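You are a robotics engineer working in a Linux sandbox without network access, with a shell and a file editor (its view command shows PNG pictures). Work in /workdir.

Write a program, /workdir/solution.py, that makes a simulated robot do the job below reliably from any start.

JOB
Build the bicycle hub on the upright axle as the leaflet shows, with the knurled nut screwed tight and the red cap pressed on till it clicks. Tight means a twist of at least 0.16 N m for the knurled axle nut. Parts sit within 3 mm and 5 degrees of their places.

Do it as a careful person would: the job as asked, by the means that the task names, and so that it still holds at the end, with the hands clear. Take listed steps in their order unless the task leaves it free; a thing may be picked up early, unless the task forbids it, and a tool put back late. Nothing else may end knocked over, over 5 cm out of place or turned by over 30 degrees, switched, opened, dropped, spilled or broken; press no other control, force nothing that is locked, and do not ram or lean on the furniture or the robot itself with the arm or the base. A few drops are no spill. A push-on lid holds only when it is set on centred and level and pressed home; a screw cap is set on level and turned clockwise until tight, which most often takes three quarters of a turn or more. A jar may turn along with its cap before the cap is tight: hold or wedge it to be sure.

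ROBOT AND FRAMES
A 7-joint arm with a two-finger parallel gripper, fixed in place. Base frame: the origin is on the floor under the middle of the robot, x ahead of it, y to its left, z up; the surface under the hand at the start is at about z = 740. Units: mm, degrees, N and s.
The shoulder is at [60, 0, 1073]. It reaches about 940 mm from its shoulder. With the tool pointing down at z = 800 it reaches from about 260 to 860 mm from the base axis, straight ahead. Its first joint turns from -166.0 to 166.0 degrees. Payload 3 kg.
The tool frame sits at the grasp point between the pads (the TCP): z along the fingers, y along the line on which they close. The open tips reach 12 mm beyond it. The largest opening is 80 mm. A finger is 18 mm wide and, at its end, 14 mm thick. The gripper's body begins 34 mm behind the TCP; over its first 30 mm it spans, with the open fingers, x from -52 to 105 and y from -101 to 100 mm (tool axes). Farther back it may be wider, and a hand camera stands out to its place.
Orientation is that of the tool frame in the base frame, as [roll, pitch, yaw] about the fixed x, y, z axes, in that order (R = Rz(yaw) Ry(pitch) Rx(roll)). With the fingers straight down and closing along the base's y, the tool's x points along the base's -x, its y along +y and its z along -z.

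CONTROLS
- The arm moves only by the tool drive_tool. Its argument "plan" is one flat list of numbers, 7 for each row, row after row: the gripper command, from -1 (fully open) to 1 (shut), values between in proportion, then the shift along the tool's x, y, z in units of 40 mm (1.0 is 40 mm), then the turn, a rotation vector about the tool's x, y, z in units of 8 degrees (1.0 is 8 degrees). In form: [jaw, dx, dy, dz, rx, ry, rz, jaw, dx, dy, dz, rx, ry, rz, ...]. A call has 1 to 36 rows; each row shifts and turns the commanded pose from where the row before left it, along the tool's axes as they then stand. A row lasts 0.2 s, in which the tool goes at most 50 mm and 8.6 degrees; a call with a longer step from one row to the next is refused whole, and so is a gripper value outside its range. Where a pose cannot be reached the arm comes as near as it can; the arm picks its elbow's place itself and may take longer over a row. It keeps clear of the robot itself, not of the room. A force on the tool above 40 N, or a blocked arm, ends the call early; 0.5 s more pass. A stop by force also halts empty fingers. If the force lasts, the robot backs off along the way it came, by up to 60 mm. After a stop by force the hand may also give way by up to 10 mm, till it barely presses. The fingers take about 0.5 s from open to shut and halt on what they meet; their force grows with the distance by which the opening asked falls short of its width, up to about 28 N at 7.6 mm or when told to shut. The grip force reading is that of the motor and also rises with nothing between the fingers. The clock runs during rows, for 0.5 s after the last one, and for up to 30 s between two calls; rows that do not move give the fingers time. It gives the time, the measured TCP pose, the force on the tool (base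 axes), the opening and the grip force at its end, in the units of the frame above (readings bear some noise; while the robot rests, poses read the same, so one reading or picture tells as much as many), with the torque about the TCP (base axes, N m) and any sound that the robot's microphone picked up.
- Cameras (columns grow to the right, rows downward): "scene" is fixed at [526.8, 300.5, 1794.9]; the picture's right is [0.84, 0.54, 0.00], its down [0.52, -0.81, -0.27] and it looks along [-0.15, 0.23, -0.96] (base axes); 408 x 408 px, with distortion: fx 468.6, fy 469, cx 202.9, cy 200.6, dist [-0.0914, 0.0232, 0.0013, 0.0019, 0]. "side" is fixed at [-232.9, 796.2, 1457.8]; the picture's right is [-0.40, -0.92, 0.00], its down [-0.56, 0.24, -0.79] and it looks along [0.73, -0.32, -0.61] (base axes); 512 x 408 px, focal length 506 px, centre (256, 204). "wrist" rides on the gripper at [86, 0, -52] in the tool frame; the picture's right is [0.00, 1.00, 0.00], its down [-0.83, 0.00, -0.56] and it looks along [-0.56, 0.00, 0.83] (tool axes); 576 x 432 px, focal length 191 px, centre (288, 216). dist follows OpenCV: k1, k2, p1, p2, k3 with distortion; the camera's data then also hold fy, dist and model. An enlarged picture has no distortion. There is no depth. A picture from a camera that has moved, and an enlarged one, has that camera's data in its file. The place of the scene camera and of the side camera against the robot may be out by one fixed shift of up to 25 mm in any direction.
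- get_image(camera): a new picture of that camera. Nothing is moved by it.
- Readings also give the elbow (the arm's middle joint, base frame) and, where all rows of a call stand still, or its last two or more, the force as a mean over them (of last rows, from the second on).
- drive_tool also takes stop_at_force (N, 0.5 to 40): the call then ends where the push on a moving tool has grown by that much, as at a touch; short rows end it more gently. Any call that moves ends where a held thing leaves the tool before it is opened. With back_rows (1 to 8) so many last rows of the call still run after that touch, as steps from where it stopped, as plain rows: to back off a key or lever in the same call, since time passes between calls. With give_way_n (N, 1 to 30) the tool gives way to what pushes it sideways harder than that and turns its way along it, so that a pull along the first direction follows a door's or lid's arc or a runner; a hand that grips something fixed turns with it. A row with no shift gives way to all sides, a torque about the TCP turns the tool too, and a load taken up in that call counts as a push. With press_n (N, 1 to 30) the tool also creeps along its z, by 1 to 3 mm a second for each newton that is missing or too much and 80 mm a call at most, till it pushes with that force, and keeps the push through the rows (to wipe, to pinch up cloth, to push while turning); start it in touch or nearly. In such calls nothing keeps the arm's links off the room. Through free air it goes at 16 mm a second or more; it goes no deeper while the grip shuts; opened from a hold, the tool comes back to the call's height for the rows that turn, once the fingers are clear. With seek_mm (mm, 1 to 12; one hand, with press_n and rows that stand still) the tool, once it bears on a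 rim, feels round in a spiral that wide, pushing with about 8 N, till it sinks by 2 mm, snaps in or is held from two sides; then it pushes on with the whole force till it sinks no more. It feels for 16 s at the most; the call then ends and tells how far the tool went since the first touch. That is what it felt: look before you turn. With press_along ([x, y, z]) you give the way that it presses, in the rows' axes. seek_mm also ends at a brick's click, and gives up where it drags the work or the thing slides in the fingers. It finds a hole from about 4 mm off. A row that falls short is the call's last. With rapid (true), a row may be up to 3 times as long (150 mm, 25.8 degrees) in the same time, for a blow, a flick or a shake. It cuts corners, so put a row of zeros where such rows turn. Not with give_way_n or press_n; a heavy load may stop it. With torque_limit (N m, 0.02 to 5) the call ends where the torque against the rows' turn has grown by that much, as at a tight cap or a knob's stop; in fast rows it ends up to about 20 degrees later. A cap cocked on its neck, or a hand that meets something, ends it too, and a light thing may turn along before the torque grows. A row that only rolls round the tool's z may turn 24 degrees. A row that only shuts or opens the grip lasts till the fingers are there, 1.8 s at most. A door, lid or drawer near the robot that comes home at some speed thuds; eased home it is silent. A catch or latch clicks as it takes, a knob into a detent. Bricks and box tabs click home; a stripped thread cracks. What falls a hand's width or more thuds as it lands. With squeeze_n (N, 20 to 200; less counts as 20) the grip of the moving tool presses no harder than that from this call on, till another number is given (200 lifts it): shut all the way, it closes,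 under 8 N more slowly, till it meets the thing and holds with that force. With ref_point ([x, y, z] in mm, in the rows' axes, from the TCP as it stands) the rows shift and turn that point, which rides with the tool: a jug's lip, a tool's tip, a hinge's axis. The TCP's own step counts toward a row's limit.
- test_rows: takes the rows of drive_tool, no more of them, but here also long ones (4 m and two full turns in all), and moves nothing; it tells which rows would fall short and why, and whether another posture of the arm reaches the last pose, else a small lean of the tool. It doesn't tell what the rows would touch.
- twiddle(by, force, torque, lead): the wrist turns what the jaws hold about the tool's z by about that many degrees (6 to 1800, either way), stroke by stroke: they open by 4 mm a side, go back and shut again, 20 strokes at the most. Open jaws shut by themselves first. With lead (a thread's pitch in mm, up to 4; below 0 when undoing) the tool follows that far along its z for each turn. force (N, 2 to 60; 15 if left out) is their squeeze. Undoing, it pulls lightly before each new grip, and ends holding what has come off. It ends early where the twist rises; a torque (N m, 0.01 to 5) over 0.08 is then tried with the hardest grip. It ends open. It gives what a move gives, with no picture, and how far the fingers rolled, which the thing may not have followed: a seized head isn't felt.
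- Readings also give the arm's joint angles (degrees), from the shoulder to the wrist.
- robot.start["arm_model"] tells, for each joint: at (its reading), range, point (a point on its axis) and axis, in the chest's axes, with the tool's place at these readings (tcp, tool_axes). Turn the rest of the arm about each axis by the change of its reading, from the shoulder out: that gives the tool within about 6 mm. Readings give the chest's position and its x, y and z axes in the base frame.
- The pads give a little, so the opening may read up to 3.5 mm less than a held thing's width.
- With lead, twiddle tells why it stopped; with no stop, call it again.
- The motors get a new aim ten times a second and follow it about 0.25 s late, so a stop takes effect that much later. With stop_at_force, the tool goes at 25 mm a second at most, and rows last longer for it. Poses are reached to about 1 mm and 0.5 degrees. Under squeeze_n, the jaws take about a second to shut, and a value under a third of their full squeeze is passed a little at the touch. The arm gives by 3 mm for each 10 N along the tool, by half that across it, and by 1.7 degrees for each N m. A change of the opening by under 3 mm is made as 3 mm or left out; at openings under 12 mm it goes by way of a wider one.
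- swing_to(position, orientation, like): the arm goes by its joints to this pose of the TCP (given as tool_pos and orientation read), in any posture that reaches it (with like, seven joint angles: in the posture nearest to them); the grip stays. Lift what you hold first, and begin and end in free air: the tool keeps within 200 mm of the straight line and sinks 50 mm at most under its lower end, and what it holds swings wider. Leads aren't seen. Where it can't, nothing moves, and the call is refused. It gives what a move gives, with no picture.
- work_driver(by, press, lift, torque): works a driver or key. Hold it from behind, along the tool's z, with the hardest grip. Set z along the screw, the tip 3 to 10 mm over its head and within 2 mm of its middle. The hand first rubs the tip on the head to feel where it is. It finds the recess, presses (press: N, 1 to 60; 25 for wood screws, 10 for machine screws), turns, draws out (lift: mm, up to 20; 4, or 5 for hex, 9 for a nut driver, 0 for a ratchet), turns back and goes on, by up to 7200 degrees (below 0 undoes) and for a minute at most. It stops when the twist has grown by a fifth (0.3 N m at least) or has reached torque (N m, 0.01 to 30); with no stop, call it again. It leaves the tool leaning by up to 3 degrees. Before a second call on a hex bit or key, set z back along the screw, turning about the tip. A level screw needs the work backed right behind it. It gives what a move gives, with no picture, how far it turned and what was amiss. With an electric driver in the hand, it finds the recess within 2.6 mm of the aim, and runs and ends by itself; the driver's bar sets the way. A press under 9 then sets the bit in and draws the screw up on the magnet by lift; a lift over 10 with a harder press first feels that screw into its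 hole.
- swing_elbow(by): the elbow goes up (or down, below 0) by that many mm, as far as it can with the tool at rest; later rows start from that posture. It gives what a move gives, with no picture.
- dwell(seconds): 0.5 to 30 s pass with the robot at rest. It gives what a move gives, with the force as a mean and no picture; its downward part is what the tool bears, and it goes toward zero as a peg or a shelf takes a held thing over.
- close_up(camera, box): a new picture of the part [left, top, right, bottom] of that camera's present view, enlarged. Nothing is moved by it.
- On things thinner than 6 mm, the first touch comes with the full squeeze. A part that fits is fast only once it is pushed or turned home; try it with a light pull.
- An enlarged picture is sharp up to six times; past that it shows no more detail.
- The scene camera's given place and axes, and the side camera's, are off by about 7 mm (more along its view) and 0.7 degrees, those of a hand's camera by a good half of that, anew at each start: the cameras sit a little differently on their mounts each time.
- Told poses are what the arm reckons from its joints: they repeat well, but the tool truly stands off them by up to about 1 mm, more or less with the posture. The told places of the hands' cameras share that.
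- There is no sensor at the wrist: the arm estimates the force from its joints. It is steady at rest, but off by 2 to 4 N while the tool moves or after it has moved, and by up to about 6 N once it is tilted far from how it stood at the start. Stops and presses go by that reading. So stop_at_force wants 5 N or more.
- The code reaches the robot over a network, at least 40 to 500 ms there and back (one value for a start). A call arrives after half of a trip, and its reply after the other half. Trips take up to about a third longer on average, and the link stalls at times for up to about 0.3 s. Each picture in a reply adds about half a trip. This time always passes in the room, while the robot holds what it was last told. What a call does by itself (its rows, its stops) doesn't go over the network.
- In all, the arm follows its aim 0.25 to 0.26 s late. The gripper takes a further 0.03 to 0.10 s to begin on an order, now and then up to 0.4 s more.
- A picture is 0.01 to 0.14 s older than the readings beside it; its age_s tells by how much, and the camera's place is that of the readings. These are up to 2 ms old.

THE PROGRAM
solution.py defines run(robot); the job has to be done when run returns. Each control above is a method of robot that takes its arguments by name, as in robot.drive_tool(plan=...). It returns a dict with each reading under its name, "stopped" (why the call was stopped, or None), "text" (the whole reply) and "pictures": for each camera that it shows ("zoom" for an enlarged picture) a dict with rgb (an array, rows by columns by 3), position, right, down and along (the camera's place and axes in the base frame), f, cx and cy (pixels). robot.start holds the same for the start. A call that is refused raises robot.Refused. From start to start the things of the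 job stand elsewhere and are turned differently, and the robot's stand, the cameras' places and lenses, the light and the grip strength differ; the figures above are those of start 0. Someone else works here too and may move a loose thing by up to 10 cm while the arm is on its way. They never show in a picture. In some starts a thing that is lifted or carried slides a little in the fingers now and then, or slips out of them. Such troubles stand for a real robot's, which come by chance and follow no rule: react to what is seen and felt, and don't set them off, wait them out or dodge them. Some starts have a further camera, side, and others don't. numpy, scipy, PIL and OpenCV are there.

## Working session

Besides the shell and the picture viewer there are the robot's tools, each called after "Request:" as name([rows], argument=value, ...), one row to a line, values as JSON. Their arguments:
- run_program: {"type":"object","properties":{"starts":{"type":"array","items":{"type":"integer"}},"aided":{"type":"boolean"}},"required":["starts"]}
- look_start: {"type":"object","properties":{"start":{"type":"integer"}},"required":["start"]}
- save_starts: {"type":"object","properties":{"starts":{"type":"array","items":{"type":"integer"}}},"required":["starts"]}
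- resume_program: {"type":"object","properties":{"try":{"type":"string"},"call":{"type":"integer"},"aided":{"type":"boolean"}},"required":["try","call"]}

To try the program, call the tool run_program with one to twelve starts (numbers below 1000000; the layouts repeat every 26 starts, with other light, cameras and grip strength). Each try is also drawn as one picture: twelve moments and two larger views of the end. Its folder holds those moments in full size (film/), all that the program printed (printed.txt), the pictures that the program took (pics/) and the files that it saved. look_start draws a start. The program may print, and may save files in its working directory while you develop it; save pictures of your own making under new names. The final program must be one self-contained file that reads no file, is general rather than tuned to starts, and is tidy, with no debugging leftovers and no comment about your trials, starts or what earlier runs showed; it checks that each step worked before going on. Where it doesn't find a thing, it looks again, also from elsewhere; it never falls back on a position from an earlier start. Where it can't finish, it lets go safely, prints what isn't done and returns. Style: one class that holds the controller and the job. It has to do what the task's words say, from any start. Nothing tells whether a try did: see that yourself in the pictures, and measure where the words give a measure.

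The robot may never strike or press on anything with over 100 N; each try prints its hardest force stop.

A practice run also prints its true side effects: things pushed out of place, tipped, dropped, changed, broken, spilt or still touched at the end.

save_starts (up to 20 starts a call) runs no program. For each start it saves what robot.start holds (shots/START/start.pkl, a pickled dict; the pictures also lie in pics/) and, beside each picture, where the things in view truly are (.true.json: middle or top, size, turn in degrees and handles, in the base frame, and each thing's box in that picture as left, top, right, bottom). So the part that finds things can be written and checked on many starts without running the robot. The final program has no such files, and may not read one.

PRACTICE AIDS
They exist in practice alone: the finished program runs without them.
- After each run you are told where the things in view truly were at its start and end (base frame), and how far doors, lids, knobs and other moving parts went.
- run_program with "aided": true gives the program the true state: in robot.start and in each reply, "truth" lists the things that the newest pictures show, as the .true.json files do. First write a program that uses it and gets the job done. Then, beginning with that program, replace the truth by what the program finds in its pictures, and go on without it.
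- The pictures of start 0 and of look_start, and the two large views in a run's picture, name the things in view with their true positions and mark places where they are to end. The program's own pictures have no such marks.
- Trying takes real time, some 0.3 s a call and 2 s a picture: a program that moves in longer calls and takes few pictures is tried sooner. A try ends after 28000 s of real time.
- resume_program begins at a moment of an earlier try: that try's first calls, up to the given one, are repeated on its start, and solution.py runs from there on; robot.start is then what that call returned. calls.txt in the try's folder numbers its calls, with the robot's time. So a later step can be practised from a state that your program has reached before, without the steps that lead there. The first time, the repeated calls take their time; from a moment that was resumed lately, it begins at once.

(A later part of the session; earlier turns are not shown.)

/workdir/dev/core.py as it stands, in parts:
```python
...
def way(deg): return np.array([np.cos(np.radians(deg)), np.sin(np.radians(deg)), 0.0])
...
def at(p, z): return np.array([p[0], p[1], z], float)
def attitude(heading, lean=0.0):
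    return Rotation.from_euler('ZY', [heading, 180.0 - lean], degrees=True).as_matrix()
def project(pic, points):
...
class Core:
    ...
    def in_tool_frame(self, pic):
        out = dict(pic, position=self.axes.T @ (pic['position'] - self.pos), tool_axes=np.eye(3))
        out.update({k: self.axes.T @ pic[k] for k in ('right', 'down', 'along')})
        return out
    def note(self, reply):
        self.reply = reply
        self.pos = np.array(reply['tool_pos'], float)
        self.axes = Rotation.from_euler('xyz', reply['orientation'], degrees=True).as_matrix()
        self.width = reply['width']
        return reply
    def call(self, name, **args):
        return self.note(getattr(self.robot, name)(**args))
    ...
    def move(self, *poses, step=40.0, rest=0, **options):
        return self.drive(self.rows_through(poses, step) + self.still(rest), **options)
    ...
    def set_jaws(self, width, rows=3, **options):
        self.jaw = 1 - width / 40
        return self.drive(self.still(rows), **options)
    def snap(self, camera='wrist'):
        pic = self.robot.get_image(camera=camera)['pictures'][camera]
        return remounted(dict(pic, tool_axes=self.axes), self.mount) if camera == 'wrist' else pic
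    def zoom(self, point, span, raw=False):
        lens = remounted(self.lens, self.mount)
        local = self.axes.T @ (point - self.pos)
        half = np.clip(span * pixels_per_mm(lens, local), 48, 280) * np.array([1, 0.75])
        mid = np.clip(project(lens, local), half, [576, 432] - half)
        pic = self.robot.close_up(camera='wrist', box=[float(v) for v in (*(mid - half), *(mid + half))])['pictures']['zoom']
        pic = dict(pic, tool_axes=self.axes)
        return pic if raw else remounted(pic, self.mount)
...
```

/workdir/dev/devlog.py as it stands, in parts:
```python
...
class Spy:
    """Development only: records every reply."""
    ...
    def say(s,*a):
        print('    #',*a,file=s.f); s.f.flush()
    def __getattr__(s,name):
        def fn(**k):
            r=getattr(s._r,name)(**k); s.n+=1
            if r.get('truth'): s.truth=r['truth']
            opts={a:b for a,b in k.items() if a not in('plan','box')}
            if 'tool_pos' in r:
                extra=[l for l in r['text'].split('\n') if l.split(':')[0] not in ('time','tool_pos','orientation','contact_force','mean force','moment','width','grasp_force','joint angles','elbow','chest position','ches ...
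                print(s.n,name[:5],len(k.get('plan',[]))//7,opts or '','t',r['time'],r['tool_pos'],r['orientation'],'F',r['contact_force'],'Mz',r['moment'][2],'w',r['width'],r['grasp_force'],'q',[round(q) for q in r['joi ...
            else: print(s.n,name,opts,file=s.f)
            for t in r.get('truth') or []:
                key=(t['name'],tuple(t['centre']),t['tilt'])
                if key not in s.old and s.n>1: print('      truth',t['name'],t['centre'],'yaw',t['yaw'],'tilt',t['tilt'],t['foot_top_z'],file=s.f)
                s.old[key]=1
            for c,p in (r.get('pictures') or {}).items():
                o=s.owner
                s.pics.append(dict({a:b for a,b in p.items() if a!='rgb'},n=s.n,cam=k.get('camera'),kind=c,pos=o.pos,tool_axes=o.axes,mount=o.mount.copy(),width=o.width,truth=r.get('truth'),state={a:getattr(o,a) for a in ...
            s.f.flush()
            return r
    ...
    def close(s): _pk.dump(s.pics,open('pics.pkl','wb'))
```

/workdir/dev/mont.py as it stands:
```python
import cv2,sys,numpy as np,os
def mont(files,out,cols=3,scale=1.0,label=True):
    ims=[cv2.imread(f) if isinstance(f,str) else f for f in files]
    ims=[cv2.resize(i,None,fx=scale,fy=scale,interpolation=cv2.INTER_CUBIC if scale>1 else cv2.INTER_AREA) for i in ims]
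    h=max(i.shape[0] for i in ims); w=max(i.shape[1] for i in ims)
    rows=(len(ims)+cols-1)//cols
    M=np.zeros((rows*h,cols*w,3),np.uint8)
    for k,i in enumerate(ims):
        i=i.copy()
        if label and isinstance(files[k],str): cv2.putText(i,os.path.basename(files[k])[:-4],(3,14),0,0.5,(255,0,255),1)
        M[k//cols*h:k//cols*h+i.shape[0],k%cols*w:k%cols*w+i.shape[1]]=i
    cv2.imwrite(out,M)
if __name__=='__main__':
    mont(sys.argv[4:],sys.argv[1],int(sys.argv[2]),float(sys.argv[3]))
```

View /workdir/runs/006_start13/film.png

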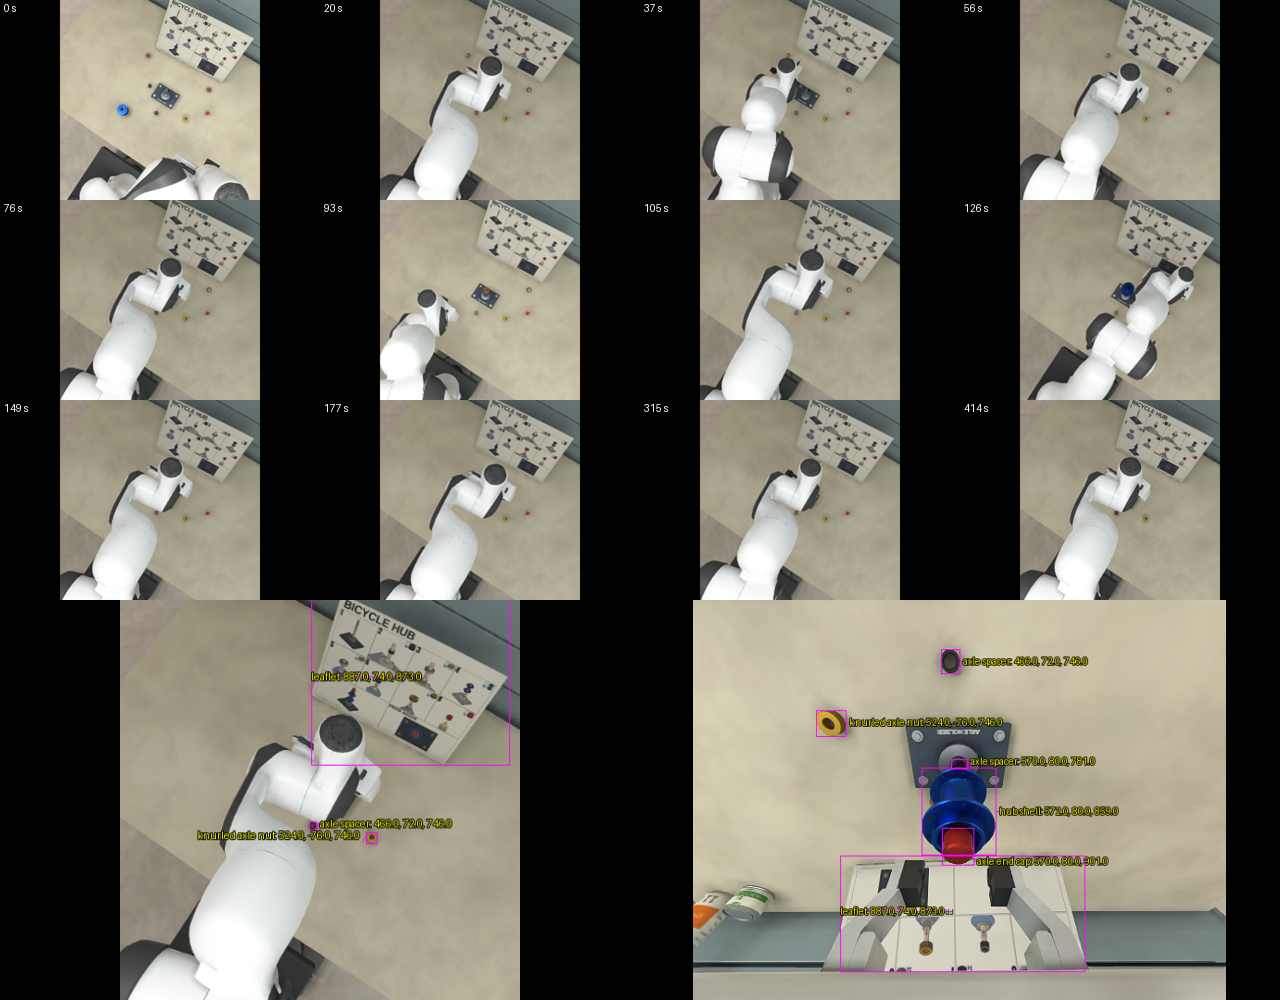

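```bash
cd /workdir; sed -n '126,400p' runs/006_start13/trace.txt | sed 's/ q \[[^]]*\]//; s/drive/d/; s/(the readings are from after the stop); the commanded pose is now the measured one//' | grep -v close_up | grep -n 'truth\|#\|twid\|press\|stop_at' | cut -c1-420 | head -60; grep -m1 -o "stops so f.*" runs/006_start13/trace.txt; cd runs/006_start13/pics; python3 /workdir/dev/mont.py /workdir/dev/a.png 4 0.7 $(ls *zoom.png | sed -n '7,22p')
```

```text
1:      truth sealed bearing [570.0, 80.0, 876.0] yaw 114.0 tilt 2 [871.0, 881.0]
2:      truth hub shell [563.0, 80.0, 912.0] yaw -96.0 tilt 13 [871.0, 953.0]
3:      truth sealed bearing [593.0, 61.0, 938.0] yaw -123.0 tilt 2 [934.0, 943.0]
5:      truth hub shell [563.0, 81.0, 912.0] yaw -91.0 tilt 13 [871.0, 953.0]
6:      truth sealed bearing [593.0, 67.0, 934.0] yaw -123.0 tilt 1 [929.0, 938.0]
8:      truth sealed bearing [570.0, 80.0, 876.0] yaw 129.0 tilt 0 [872.0, 880.0]
9:      truth hub shell [563.0, 80.0, 912.0] yaw -81.0 tilt 14 [870.0, 954.0]
10:      truth sealed bearing [591.0, 72.0, 933.0] yaw -122.0 tilt 1 [929.0, 938.0]
12:      truth hub shell [562.0, 80.0, 912.0] yaw -70.0 tilt 14 [869.0, 955.0]
13:      truth sealed bearing [589.0, 79.0, 931.0] yaw -122.0 tilt 2 [926.0, 935.0]
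15:      truth sealed bearing [589.0, 80.0, 931.0] yaw -121.0 tilt 2 [927.0, 935.0]
17:105 d 17 {'stop_at_force': 8} t 141.0 [588.2, 79.9, 936.8] [-179.9, 1.7, 179.7] F [4.8, 0.4, -0.2] Mz -0.02 w 26.6 29.5 stopped in row 4: the force on the tool changed by as much as was asked; the commanded pose now lies on the row's line, as far along as the tool got ['stops so far: 6, the hardest at 64 N', "stopped in row 4: the force on the tool changed by as much as was asked; the commanded pose now lies on th
18:      truth sealed bearing [589.0, 80.0, 928.0] yaw -121.0 tilt 2 [923.0, 932.0]
20:      truth hub shell [566.0, 80.0, 910.0] yaw -68.0 tilt 6 [871.0, 950.0]
21:      truth sealed bearing [640.0, 47.0, 744.0] yaw 134.0 tilt 0 [740.0, 748.0]
23:    # axle spacer
28:      truth sealed bearing [570.0, 80.0, 876.0] yaw 142.0 tilt 1 [872.0, 880.0]
29:      truth hub shell [563.0, 80.0, 911.0] yaw -70.0 tilt 12 [869.0, 953.0]
31:      truth hub shell [563.0, 80.0, 911.0] yaw -70.0 tilt 13 [868.0, 954.0]
33:117 d 36 {'stop_at_force': 8} t 153.4 [586.3, 81.9, 935.1] [179.7, 8.1, -178.6] F [0.9, 1.1, 0.3] Mz -0.05 w 33.9 0.8 stopped in row 1: the force on the tool changed by as much as was asked; the commanded pose now lies on the row's line, as far along as the tool got ['stops so far: 12, the hardest at 64 N', "stopped in row 1: the force on the tool changed by as much as was asked; the commanded pose now lies on the
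36:      truth hub shell [563.0, 81.0, 911.0] yaw -72.0 tilt 13 [868.0, 954.0]
43:129 d 19 {'stop_at_force': 8} t 165.2 [591.5, 79.3, 944.6] [179.9, 4.1, 179.4] F [4.6, 0.1, -0.6] Mz -0.01 w 0.0 22.7 stopped in row 3: the force on the tool changed by as much as was asked; the commanded pose now lies on the row's line, as far along as the tool got ['stops so far: 19, the hardest at 74 N', "stopped in row 3: the force on the tool changed by as much as was asked; the commanded pose now lies on the
45:      truth hub shell [566.0, 78.0, 910.0] yaw -63.0 tilt 8 [871.0, 950.0]
47:      truth hub shell [566.0, 81.0, 910.0] yaw -68.0 tilt 7 [870.0, 950.0]
48:    # knurled axle nut
50:      truth sealed bearing [570.0, 80.0, 875.0] yaw 149.0 tilt 1 [871.0, 880.0]
51:      truth hub shell [569.0, 73.0, 910.0] yaw -29.0 tilt 13 [868.0, 953.0]
54:      truth sealed bearing [570.0, 80.0, 875.0] yaw 151.0 tilt 6 [869.0, 881.0]
55:      truth hub shell [569.0, 74.0, 909.0] yaw -29.0 tilt 12 [866.0, 951.0]
58:      truth hub shell [570.0, 74.0, 909.0] yaw -27.0 tilt 12 [866.0, 951.0]
60:      truth hub shell [570.0, 74.0, 908.0] yaw -27.0 tilt 11 [866.0, 951.0]
61:141 d 36 {'stop_at_force': 8} t 177.3 [573.7, 63.2, 949.9] [178.2, 4.8, -177.7] F [0.3, 6.1, 1.5] Mz -0.1 w 44.1 3.2 stopped in row 1: the force on the tool changed by as much as was asked; the commanded pose now lies on the row's line, as far along as the tool got ['stops so far: 26, the hardest at 74 N', "stopped in row 1: the force on the tool changed by as much as was asked; the commanded pose now lies on the 
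66:      truth sealed bearing [570.0, 80.0, 863.0] yaw 151.0 tilt 1 [858.0, 867.0]
67:      truth hub shell [569.0, 79.0, 896.0] yaw -29.0 tilt 1 [859.0, 932.0]
69:      truth sealed bearing [570.0, 80.0, 857.0] yaw 151.0 tilt 2 [852.0, 861.0]
70:      truth hub shell [568.0, 79.0, 890.0] yaw -30.0 tilt 2 [852.0, 927.0]
72:      truth sealed bearing [570.0, 80.0, 855.0] yaw 151.0 tilt 2 [850.0, 859.0]
73:      truth hub shell [568.0, 80.0, 888.0] yaw -29.0 tilt 2 [850.0, 925.0]
75:      truth sealed bearing [570.0, 80.0, 854.0] yaw 151.0 tilt 4 [849.0, 860.0]
76:      truth hub shell [567.0, 80.0, 887.0] yaw -29.0 tilt 4 [849.0, 925.0]
78:      truth sealed bearing [570.0, 80.0, 854.0] yaw 151.0 tilt 3 [849.0, 860.0]
79:      truth hub shell [567.0, 80.0, 887.0] yaw -29.0 tilt 3 [849.0, 925.0]
80:153 d 12 {'stop_at_force': 8} t 190.1 [571.0, 80.2, 902.8] [-179.8, -0.2, -179.9] F [0.4, 0.7, 1.3] Mz 0.01 w 34.9 29.2 stopped in row 8: the force on the tool changed by as much as was asked; the commanded pose now lies on the row's line, as far along as the tool got ['stops so far: 28, the hardest at 74 N', "stopped in row 8: the force on the tool changed by as much as was asked; the commanded pose now lies on t
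81:      truth sealed bearing [570.0, 80.0, 832.0] yaw 151.0 tilt 2 [827.0, 837.0]
82:      truth hub shell [568.0, 80.0, 865.0] yaw -30.0 tilt 2 [828.0, 903.0]
83:155 twidd 0 {'by': 1800, 'force': 20, 'torque': 0.25, 'lead': 1.0} t 252.7 [571.3, 81.3, 904.1] [-179.4, 0.4, 89.5] F [-0.7, -1.4, 0.3] Mz -0.03 w 54.0 0.0  ['stops so far: 28, the hardest at 74 N', 'fingers rolled: 990.0', 'strokes: 7']
84:      truth sealed bearing [570.0, 80.0, 832.0] yaw 149.0 tilt 1 [828.0, 836.0]
85:      truth hub shell [571.0, 81.0, 865.0] yaw 60.0 tilt 1 [828.0, 901.0]
86:157 twidd 0 {'by': 1800, 'force': 20, 'torque': 0.25, 'lead': 1.0} t 314.7 [571.2, 81.5, 904.1] [-178.9, 0.3, 89.0] F [-0.5, -0.8, -0.9] Mz -0.05 w 54.0 0.1  ['stops so far: 28, the hardest at 74 N', 'fingers rolled: 900.0', 'strokes: 6']
87:      truth sealed bearing [570.0, 80.0, 831.0] yaw 148.0 tilt 1 [827.0, 836.0]
88:      truth hub shell [570.0, 81.0, 864.0] yaw -121.0 tilt 1 [828.0, 901.0]
89:159 twidd 0 {'by': 1800, 'force': 20, 'torque': 0.25, 'lead': 1.0} t 377.0 [570.9, 81.3, 905.6] [-178.6, 0.1, 89.1] F [0.2, -0.4, 0.3] Mz 0.04 w 54.0 0.1  ['stops so far: 28, the hardest at 74 N', 'fingers rolled: 900.0', 'strokes: 6']
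90:      truth sealed bearing [570.0, 80.0, 831.0] yaw 149.0 tilt 2 [826.0, 835.0]
91:      truth hub shell [570.0, 81.0, 864.0] yaw 59.0 tilt 2 [827.0, 901.0]
94:    # axle end cap
100:170 d 3 {'stop_at_force': 8} t 392.3 [612.2, -158.9, 754.4] [-180.0, 0.0, 179.6] F [0.0, -0.2, 2.2] Mz 0.17 w 34.9 0.0  ['stops so far: 28, the hardest at 74 N']
102:      truth axle end cap [612.0, -159.0, 748.0] yaw -153.0 tilt 0 [740.0, 755.0]
104:      truth axle end cap [612.0, -159.0, 787.0] yaw -152.0 tilt 0 [779.0, 794.0]
106:      truth axle end cap [569.0, 80.0, 918.0] yaw -152.0 tilt 0 [910.0, 925.0]
108:      truth axle end cap [570.0, 80.0, 919.0] yaw -152.0 tilt 0 [912.0, 927.0]
stops so far: 1, the hardest at 48 N', 'stopped in row 12: the force on the tool passed its limit at 48 N (the readings are from after the stop); the commanded pose is now the measured one']
```

View /workdir/dev/a.png

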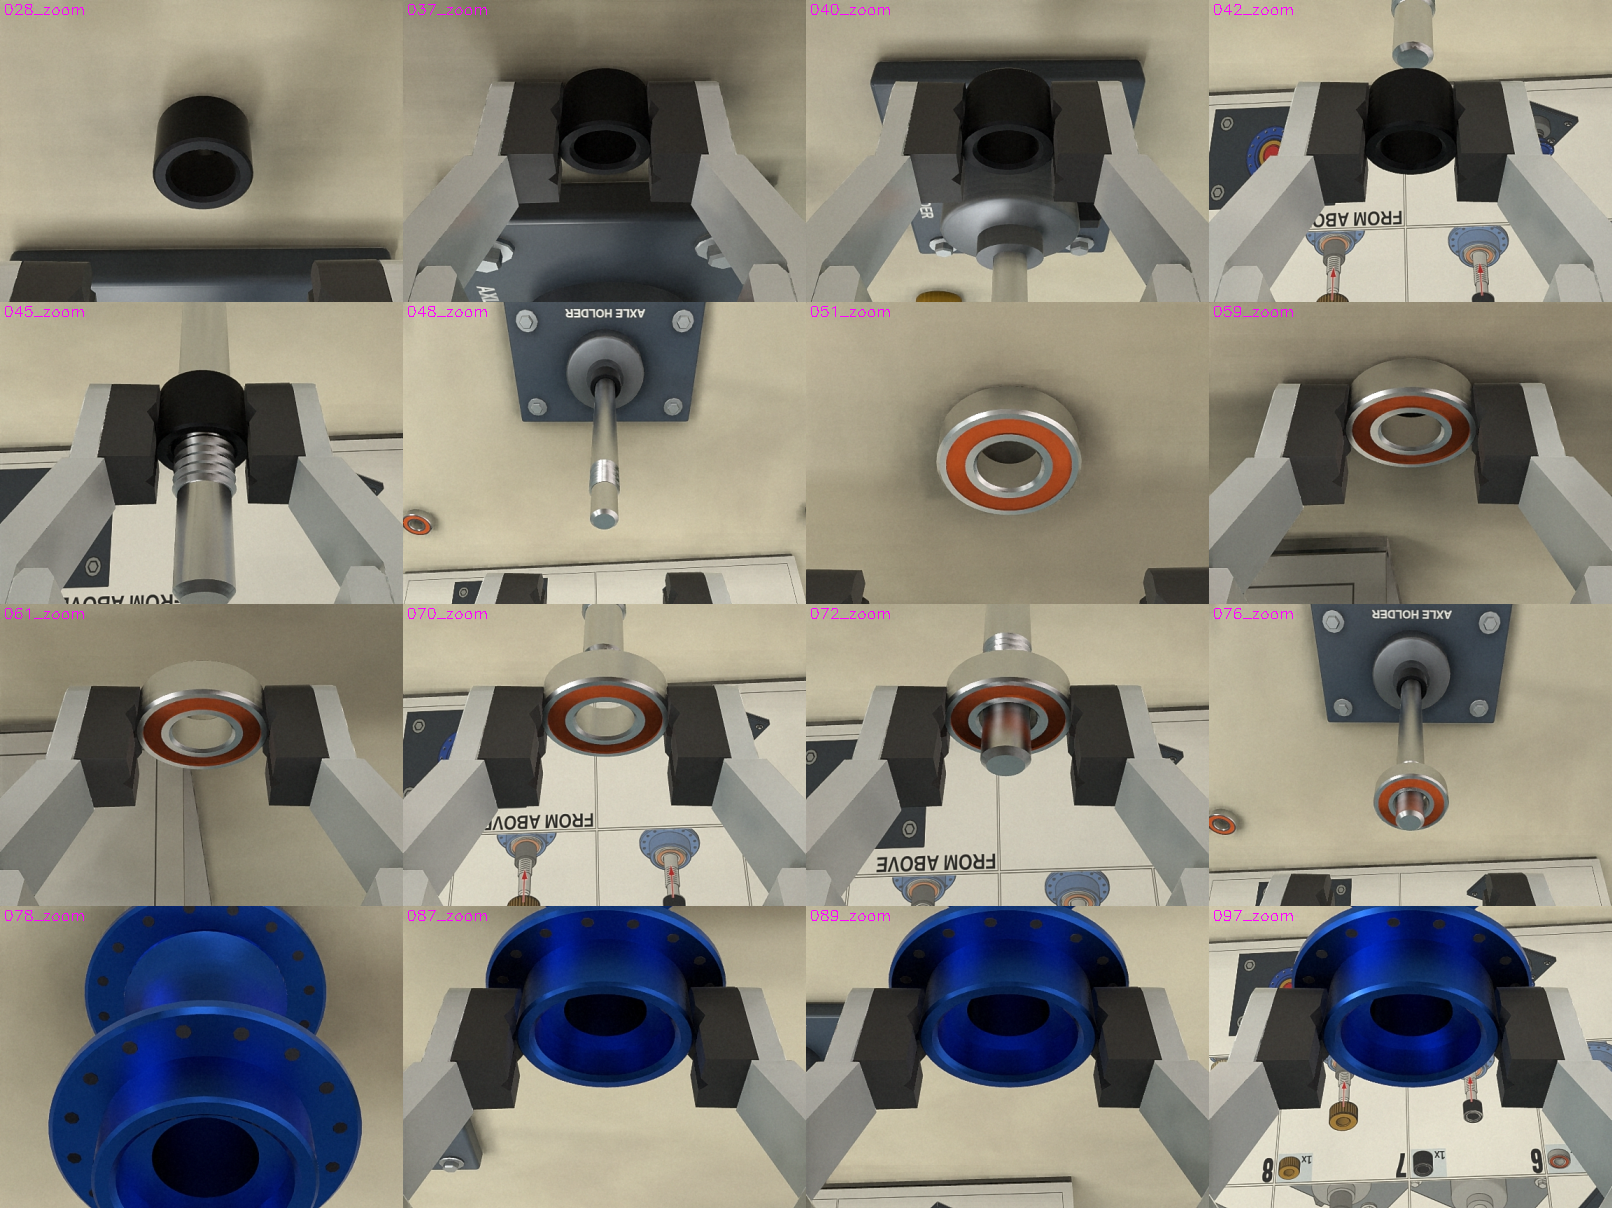

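```bash
cd /workdir; python3 - <<'E'
import re
s=open('dev/devlog.py').read()
s=s.replace("""extra=[l for l in r['text'].split('\\n') if l.split(':')[0] not in (""","""extra=[l[:150] for l in r['text'].split('\\n') if not l.startswith('stop') and l.split(':')[0] not in (""")
s=s.replace("r['stopped'] or '',extra","(r['stopped'] or '')[:90],extra")
open('dev/devlog.py','w').write(s)
E
cat dev/core.py dev/devlog.py > solution.py; cat >> solution.py <<'E'
def run(robot):
    spy=Spy(robot); b=Core.__new__(Core); b.robot=spy; b.jaw=1; b.mount=np.array([.28,.75,1.79,.15,.44,.04]); spy.owner=b
    b.note(robot.start); p=robot.get_image(camera='wrist')['pictures']['wrist']; b.lens=b.in_tool_frame(p)
    try: job(b,spy)
    finally: spy.close()
def job(b,spy):
    A=np.array([570,80.3,905.5]); h=0
    for z in (910,903,900,897,894,891,888,884,880,876,873):
        b.move((at(A,z),h,0),step=1,rest=3,stop_at_force=30)
    b.set_jaws(45,4); b.call('dwell',seconds=2)
    b.move((at(A,860),h,0),step=1,stop_at_force=6)
    b.move((at(A,960),h,0),rest=1); b.zoom(at(A,860),90)
    S=robot_side=spy.get_image(camera='side')['pictures']['side']
    az=np.degrees(np.arctan2(S['along'][1],S['along'][0]))
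    el=np.degrees(np.arcsin(-S['along'][2]))
    b.set_jaws(14)
    for hd,lean in ((az+90,0),(az-90,0),(az+180,35),(az,-35)):
        P=at(A,960)-60*way(0)
        b.move((P,hd,lean),rest=2)
        u,v=project(S,P-60*b.axes[:,2]); 
        spy.close_up(camera='side',box=[max(0,u-80),max(0,v-64),u+80,max(0,v-64)+128])
E
```

```text
(no output)
```

Request:
resume_program(try="006_start13", call=56, aided=true)

```text
start 13: the program ran to its end; ended at 139 s after 27 calls; force stops 0; side effects: none; picture: runs/007_start13/film.png
truly, at the start (base frame, mm): axle spacer middle [571.0, 181.0, 746.0], turned 48.0 degrees; sealed bearing middle [714.0, 286.0, 744.0], turned 123.0 degrees; hub shell middle [382.0, 223.0, 776.0], turned -14.0 degrees; sealed bearing middle [728.0, -101.0, 744.0], turned -121.0 degrees; axle spacer middle [466.0, 72.0, 746.0], turned 106.0 degrees; knurled axle nut middle [524.0, -76.0, 746.0], turned -148.0 degrees; axle end cap middle [612.0, -159.0, 747.0], turned -153.0 degrees
truly, at the end (base frame, mm): axle spacer middle [570.0, 80.0, 781.0], turned 143.0 degrees; sealed bearing middle [570.0, 80.0, 864.0], turned 121.0 degrees; hub shell middle [382.0, 223.0, 776.0], turned -14.0 degrees; sealed bearing middle [728.0, -101.0, 744.0], turned -121.0 degrees; axle spacer middle [466.0, 72.0, 746.0], turned 106.0 degrees; knurled axle nut middle [524.0, -76.0, 746.0], turned -148.0 degrees; axle end cap middle [612.0, -159.0, 747.0], turned -153.0 degrees; leaflet middle [887.0, 74.0, 873.0], turned -86.0 degrees
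```

```bash
cd /workdir; cat runs/007_start13/trace.txt | sed 's/ q \[[^]]*\]//; s/drive/d/' | cut -c1-220 | head -34; cd runs/007_start13/pics; python3 /workdir/dev/mont.py /workdir/dev/a.png 3 1.0 $(ls *zoom.png | tail -5)
```

```text
1 d 19 {'stop_at_force': 30} t 86.8 [570.0, 80.0, 908.8] [-179.9, 0.1, 179.8] F [-1.6, 0.8, 1.7] Mz 0.0 w 26.2 28.2  
2 d 9 {'stop_at_force': 30} t 89.3 [570.5, 80.3, 903.3] [-180.0, -0.3, -179.8] F [-1.3, -0.2, 1.1] Mz 0.06 w 26.2 28.8  
      truth sealed bearing [570.0, 80.0, 892.0] yaw 121.0 tilt 0 [888.0, 896.0]
3 d 7 {'stop_at_force': 30} t 91.4 [569.9, 79.8, 900.6] [-180.0, -0.2, -179.9] F [1.8, -1.5, 3.7] Mz -0.01 w 26.2 29.0  
      truth sealed bearing [570.0, 80.0, 889.0] yaw 121.0 tilt 0 [885.0, 893.0]
4 d 7 {'stop_at_force': 30} t 93.5 [570.3, 80.4, 899.3] [-179.9, 0.1, -179.9] F [-1.1, -2.1, 9.8] Mz 0.01 w 26.2 28.9  
      truth sealed bearing [570.0, 80.0, 888.0] yaw 121.0 tilt 0 [884.0, 892.0]
5 d 9 {'stop_at_force': 30} t 96.0 [569.9, 80.5, 897.9] [180.0, 0.3, -179.9] F [-1.5, -2.2, 16.7] Mz 0.04 w 26.2 29.1  
      truth sealed bearing [570.0, 80.0, 887.0] yaw 121.0 tilt 0 [883.0, 891.0]
6 d 10 {'stop_at_force': 30} t 98.7 [570.4, 80.6, 892.6] [179.8, 0.1, 179.5] F [-3.5, -2.8, 21.6] Mz -0.01 w 26.2 29.3  
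      truth sealed bearing [570.0, 80.0, 883.0] yaw 120.0 tilt 0 [879.0, 887.0]
7 d 8 {'stop_at_force': 30} t 101.0 [570.3, 80.3, 888.6] [180.0, 0.2, 180.0] F [-1.0, -1.7, 20.4] Mz -0.07 w 26.2 29.0  
      truth sealed bearing [570.0, 80.0, 879.0] yaw 121.0 tilt 0 [875.0, 883.0]
8 d 8 {'stop_at_force': 30} t 103.3 [570.4, 80.4, 884.0] [180.0, 0.2, 180.0] F [-0.9, -1.3, 19.2] Mz 0.01 w 26.2 29.1  
      truth sealed bearing [570.0, 80.0, 874.0] yaw 120.0 tilt 0 [870.0, 878.0]
9 d 8 {'stop_at_force': 30} t 105.6 [569.9, 80.5, 880.2] [179.9, -0.3, -179.5] F [1.0, -0.4, 19.3] Mz 0.0 w 26.2 28.8  
      truth sealed bearing [570.0, 80.0, 870.0] yaw 121.0 tilt 1 [866.0, 874.0]
10 d 8 {'stop_at_force': 30} t 107.9 [569.7, 80.5, 875.8] [-179.9, -0.2, -180.0] F [-1.9, -1.1, 19.7] Mz 0.06 w 26.2 28.7  
      truth sealed bearing [570.0, 80.0, 866.0] yaw 121.0 tilt 0 [862.0, 870.0]
11 d 6 {'stop_at_force': 30} t 109.8 [569.8, 80.4, 873.8] [179.9, 0.5, 180.0] F [-0.1, 0.5, 19.4] Mz 0.11 w 26.2 29.6  
      truth sealed bearing [570.0, 80.0, 864.0] yaw 121.0 tilt 0 [860.0, 868.0]
12 d 4  t 111.9 [569.8, 80.4, 873.8] [179.9, 0.5, 180.0] F [-1.7, 0.9, 0.9] Mz 0.1 w 45.3 0.0  
13 dwell 0 {'seconds': 2} t 114.6 [569.8, 80.4, 873.8] [179.9, 0.5, 180.0] F [-1.7, 0.9, 1.0] Mz 0.11 w 45.3 0.0  
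14 d 14 {'stop_at_force': 6} t 115.8 [567.8, 79.7, 867.9] [-179.6, -0.2, -180.0] F [-1.5, -0.4, 2.1] Mz -0.11 w 45.3 0.0 stopped in row 3: the force on the tool changed by as much as was asked; the commanded pos 
15 d 4  t 117.3 [569.9, 79.9, 960.1] [179.9, -0.3, -180.0] F [-0.2, 0.0, -0.7] Mz 0.13 w 45.3 0.0  
16 close_up {'camera': 'wrist'}
17 get_image {'camera': 'side'}
18 d 3  t 119.4 [569.8, 80.0, 959.8] [179.9, -0.3, -180.0] F [-0.1, 0.2, -0.5] Mz 0.13 w 14.2 0.1  
19 d 6  t 121.3 [509.8, 81.2, 960.1] [179.9, 0.0, -155.7] F [0.4, -0.5, 0.0] Mz -0.01 w 14.2 0.0  
20 close_up {'camera': 'side'}
21 d 27  t 127.7 [509.8, 80.7, 960.1] [-179.9, -0.2, 24.4] F [-1.1, -0.7, 0.6] Mz 0.11 w 14.2 0.0  
22 close_up {'camera': 'side'}
23 d 15  t 131.7 [510.0, 80.7, 960.4] [179.9, 34.7, -65.5] F [-2.6, -0.3, 0.8] Mz -0.01 w 14.2 0.1  
24 close_up {'camera': 'side'}
```

View /workdir/dev/a.png

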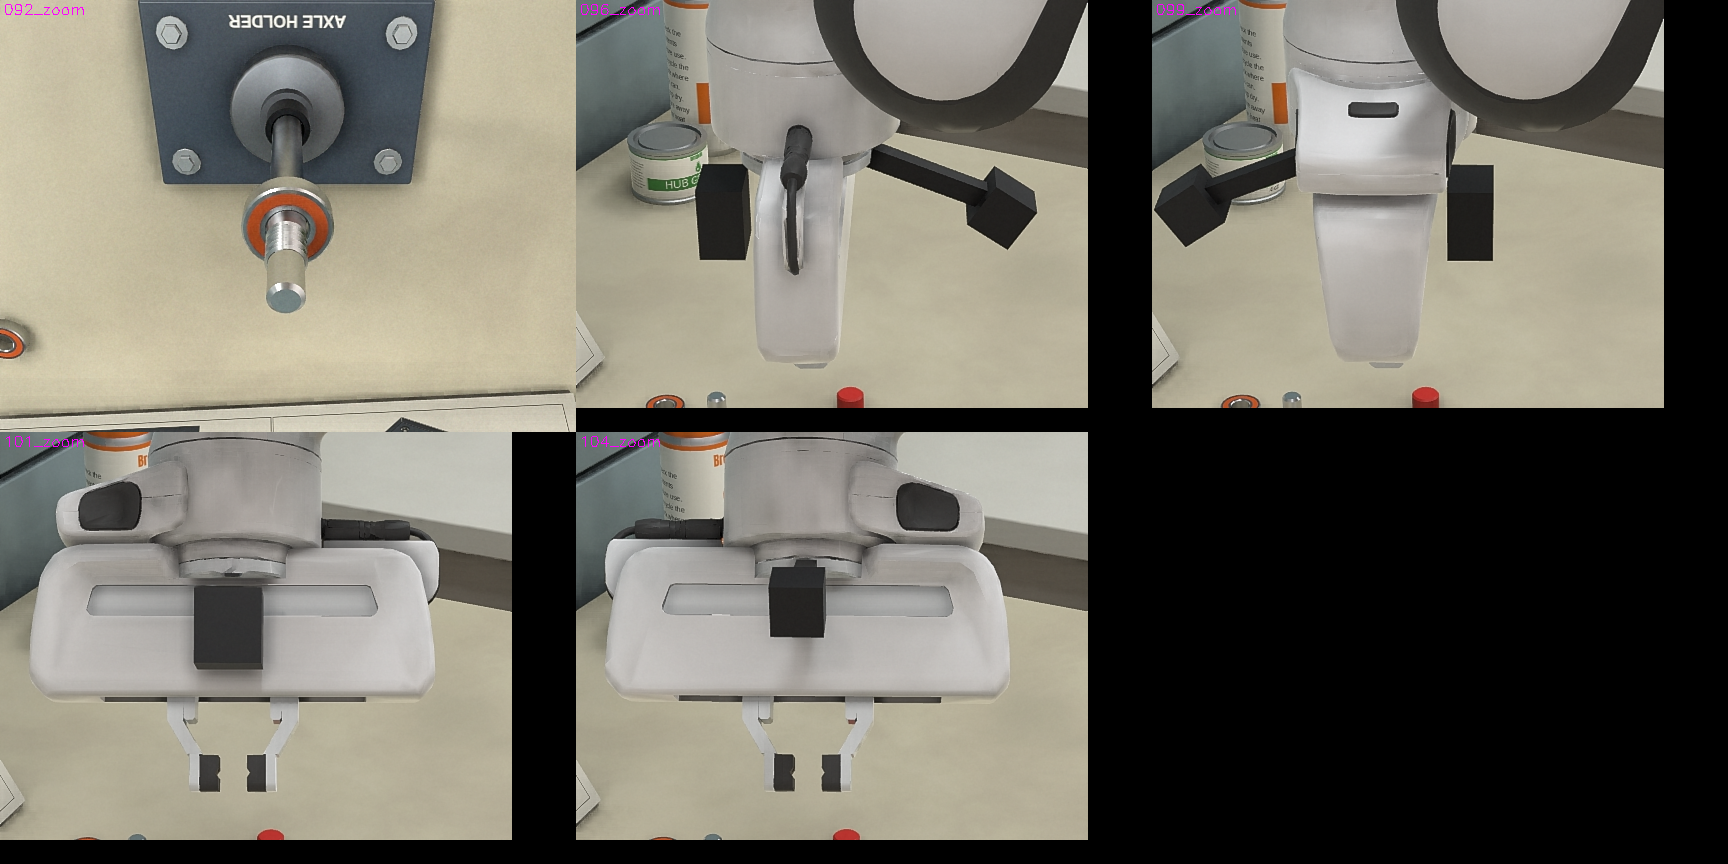

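```bash
cd /workdir; tail -14 runs/007_start13/calls.txt | tr '\n' ';'
cat dev/core.py dev/devlog.py > solution.py; cat >> solution.py <<'E'
def run(robot):
    spy=Spy(robot); b=Core.__new__(Core); b.robot=spy; b.jaw=1; b.mount=np.array([.28,.75,1.79,.15,.44,.04]); spy.owner=b
    b.note(robot.start); p=robot.get_image(camera='wrist')['pictures']['wrist']; b.lens=b.in_tool_frame(p)
    try: job(b,spy)
    finally: spy.close()
def job(b,spy):
    A=np.array([570,80.3,905.5]); h=0
    b.set_jaws(14)
    spy.say('box bottom')
    b.move((at(A,960)-46*way(0),0,0),(at(A,875)-46*way(0),0,0),rest=2)
    b.move((at(A,830)-46*way(0),0,0),step=1.5,stop_at_force=5)
    b.move((at(A,900)-70*way(0),0,0),(at(A,835)-70*way(0),0,0),rest=2)
    spy.say('box side')
    b.move((at(A,835)-45*way(0),0,0),step=1,stop_at_force=5)
    b.move((at(A,835)-70*way(0),0,0),(at(A,960)-70*way(0),0,0))
    spy.say('camera low')
    hd=60
    P=np.array([640,10,0.])
    b.move((at(P,960),hd,0),(at(P,960),hd,53),rest=2)
    b.move((at(A,960)-30*way(hd),hd,53),(at(A,830)-30*way(hd),hd,53),rest=2); spy.get_image(camera='side')
    b.move((at(A,780)-30*way(hd),hd,53),step=1.5,stop_at_force=6); b.snap()
    b.move((at(A,895)-30*way(hd),hd,53),rest=2)
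    spy.say('push')
    R=attitude(hd,53); off=R@[9,0,9.5]
    b.set_jaws(16)
    b.move((at(A,875)-off-25*way(hd),hd,53),rest=1); b.zoom(b.pos,40)
    b.move((at(A,875)-off,hd,53),step=4,stop_at_force=6,rest=1); b.zoom(b.pos,40)
    for z in (860,840,820,800,785):
        b.move((at(A,z)-off,hd,53),step=3,stop_at_force=34,rest=2)
    b.zoom(b.pos,40); spy.get_image(camera='side')
    b.move((b.pos+[0,0,15],hd,53),rest=2); b.zoom(b.pos,40)
E
```

```text
70 114.6 s dwell;71 115.8 s drive_tool;72 117.3 s drive_tool;73 117.5 s close_up;74 117.8 s get_image;75 119.4 s drive_tool;76 121.3 s drive_tool;77 121.5 s close_up;78 127.7 s drive_tool;79 127.9 s close_up;80 131.7 s drive_tool;81 131.9 s close_up;82 138.3 s drive_tool;83 138.5 s close_up;
```

Request:
resume_program(try="007_start13", call=72, aided=true)

```text
start 13: the program ran to its end; ended at 168 s after 27 calls; force stops 1, the hardest at 46 N; side effects: none; picture: runs/008_start13/film.png
truly, at the start (base frame, mm): axle spacer middle [571.0, 181.0, 746.0], turned 48.0 degrees; sealed bearing middle [714.0, 286.0, 744.0], turned 123.0 degrees; hub shell middle [382.0, 223.0, 776.0], turned -14.0 degrees; sealed bearing middle [728.0, -101.0, 744.0], turned -121.0 degrees; axle spacer middle [466.0, 72.0, 746.0], turned 106.0 degrees; knurled axle nut middle [524.0, -76.0, 746.0], turned -148.0 degrees; axle end cap middle [612.0, -159.0, 747.0], turned -153.0 degrees
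truly, at the end (base frame, mm): axle spacer middle [570.0, 80.0, 782.0], turned 143.0 degrees; sealed bearing middle [570.0, 80.0, 792.0], turned 125.0 degrees; hub shell middle [382.0, 223.0, 776.0], turned -14.0 degrees; sealed bearing middle [728.0, -101.0, 744.0], turned -121.0 degrees; axle spacer middle [466.0, 72.0, 746.0], turned 106.0 degrees; axle end cap middle [612.0, -159.0, 747.0], turned -153.0 degrees; leaflet middle [887.0, 74.0, 873.0], turned -86.0 degrees
```

```bash
cd /workdir; cat runs/008_start13/trace.txt | sed 's/drive/d/' | cut -c1-220; cd runs/008_start13/pics; python3 /workdir/dev/mont.py /workdir/dev/a.png 4 0.75 $(ls *.png | tail -7)
```

```text
1 d 3  t 119.1 [569.7, 80.2, 959.9] [179.9, -0.3, -180.0] F [-0.2, 0.4, -0.7] Mz 0.14 w 14.2 0.0 q [15, 3, -6, 132, 1, 45, 8]  
    # box bottom
2 d 7  t 121.2 [524.0, 80.8, 874.5] [-179.9, 0.3, 180.0] F [-1.1, -0.5, 1.0] Mz -0.02 w 14.2 0.0 q [15, 7, -5, 143, 1, 29, 9]  
3 d 30 {'stop_at_force': 5} t 125.0 [525.0, 80.7, 856.8] [179.7, 0.2, -180.0] F [-0.8, 0.6, 1.5] Mz 0.01 w 14.2 0.0 q [15, 10, -5, 143, 2, 26, 8] stopped in row 16: the force on the tool changed by as much as was asked; 
4 d 6  t 127.0 [499.6, 80.1, 834.7] [-179.6, -0.1, 180.0] F [-0.9, 0.4, 1.9] Mz 0.04 w 14.2 0.1 q [15, 11, -4, 147, 1, 22, 10]  
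    # box side
5 d 26 {'stop_at_force': 5} t 130.6 [511.7, 79.8, 834.8] [-180.0, -0.3, -180.0] F [-2.3, -0.4, 0.5] Mz -0.05 w 14.2 0.1 q [14, 12, -4, 145, 2, 23, 8] stopped in row 15: the force on the tool changed by as much as was ask
6 d 5  t 132.3 [499.5, 79.8, 960.3] [179.7, 0.1, -180.0] F [-1.5, -0.7, -1.6] Mz -0.12 w 14.2 0.1 q [14, -8, -4, 146, 0, 42, 11]  
    # camera low
7 d 18  t 136.6 [639.8, 9.9, 959.4] [-179.9, 52.9, -120.0] F [-1.2, 1.7, -0.2] Mz -0.17 w 14.2 0.0 q [-12, 12, 3, 128, 77, 49, -128]  
8 d 9  t 139.1 [555.3, 54.9, 830.4] [-179.9, 52.9, -120.0] F [-2.6, 2.7, 1.3] Mz -0.24 w 14.2 0.1 q [-9, 20, 5, 139, 98, 45, -153]  
9 get_image {'camera': 'side'}
10 d 34 {'stop_at_force': 6} t 146.3 [555.9, 54.8, 786.4] [-179.9, 52.8, -120.0] F [-1.7, 2.9, 2.7] Mz -0.08 w 14.2 0.0 q [-9, 27, 5, 136, 101, 45, -159] stopped in row 31: the force on the tool changed by as much as was
11 get_image {'camera': 'wrist'}
12 d 5  t 148.3 [554.1, 53.8, 894.9] [179.6, 53.2, -120.6] F [-2.6, 2.5, -1.9] Mz -0.16 w 14.2 0.0 q [-9, 9, 5, 142, 91, 45, -143]  
    # push
13 d 3  t 149.6 [554.1, 53.8, 894.7] [179.6, 53.2, -120.6] F [-2.5, 2.5, -1.6] Mz -0.17 w 14.2 0.1 q [-9, 9, 5, 142, 91, 45, -143]  
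14 d 2  t 150.7 [556.9, 56.8, 888.1] [-179.7, 53.0, -119.5] F [-3.4, 2.4, 1.0] Mz -0.19 w 14.2 0.1 q [-9, 10, 5, 142, 92, 45, -144]  
15 close_up {'camera': 'wrist'}
16 d 8 {'stop_at_force': 6} t 153.3 [568.2, 78.3, 888.7] [-179.7, 53.0, -119.5] F [-3.0, 0.4, 0.8] Mz -0.2 w 14.2 0.1 q [-7, 12, 7, 140, 94, 43, -143]  
17 close_up {'camera': 'wrist'}
18 d 8 {'stop_at_force': 34} t 155.9 [570.3, 77.6, 881.2] [-179.9, 53.8, -120.1] F [-3.2, 2.2, 23.9] Mz -0.09 w 14.8 2.2 q [-7, 13, 7, 139, 96, 44, -145]  
      truth sealed bearing [570.0, 80.0, 863.0] yaw 120.0 tilt 6 [857.0, 869.0]
19 d 12 {'stop_at_force': 34} t 159.0 [570.4, 77.9, 853.2] [-179.7, 53.2, -119.9] F [2.6, 1.6, 25.2] Mz -0.08 w 15.1 2.5 q [-7, 17, 7, 138, 98, 43, -149]  
      truth sealed bearing [570.0, 80.0, 835.0] yaw 121.0 tilt 6 [829.0, 841.0]
20 d 9 {'stop_at_force': 34} t 161.5 [569.3, 77.9, 832.9] [-179.5, 53.1, -119.8] F [3.7, 0.0, 23.9] Mz -0.22 w 15.4 3.7 q [-7, 20, 7, 137, 100, 43, -152]  
      truth sealed bearing [570.0, 80.0, 815.0] yaw 125.0 tilt 5 [809.0, 821.0]
21 d 9 {'stop_at_force': 34} t 164.0 [569.0, 76.8, 813.4] [179.6, 52.6, -120.3] F [5.4, 1.4, 23.9] Mz -0.31 w 15.4 3.1 q [-7, 24, 6, 135, 100, 43, -154]  
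      truth sealed bearing [570.0, 80.0, 795.0] yaw 126.0 tilt 4 [790.0, 800.0]
22 d 8 {'stop_at_force': 34} t 165.7 [570.2, 77.7, 810.7] [-179.6, 53.4, -119.7] F [-2.9, 0.4, 4.5] Mz -0.15 w 14.2 0.0 q [-7, 24, 6, 135, 102, 44, -155] stopped in row 5: the force on the tool passed its limit at 46 N (
      truth sealed bearing [570.0, 80.0, 792.0] yaw 125.0 tilt 0 [788.0, 796.0]
23 close_up {'camera': 'wrist'}
24 get_image {'camera': 'side'}
25 d 3  t 167.6 [569.9, 77.7, 824.4] [-180.0, 52.9, -120.0] F [-2.5, 1.1, -0.7] Mz -0.13 w 14.2 0.1 q [-7, 22, 6, 136, 100, 43, -153]  
      truth axle spacer [570.0, 80.0, 782.0] yaw 143.0 tilt 0 [775.0, 788.0]
26 close_up {'camera': 'wrist'}
```

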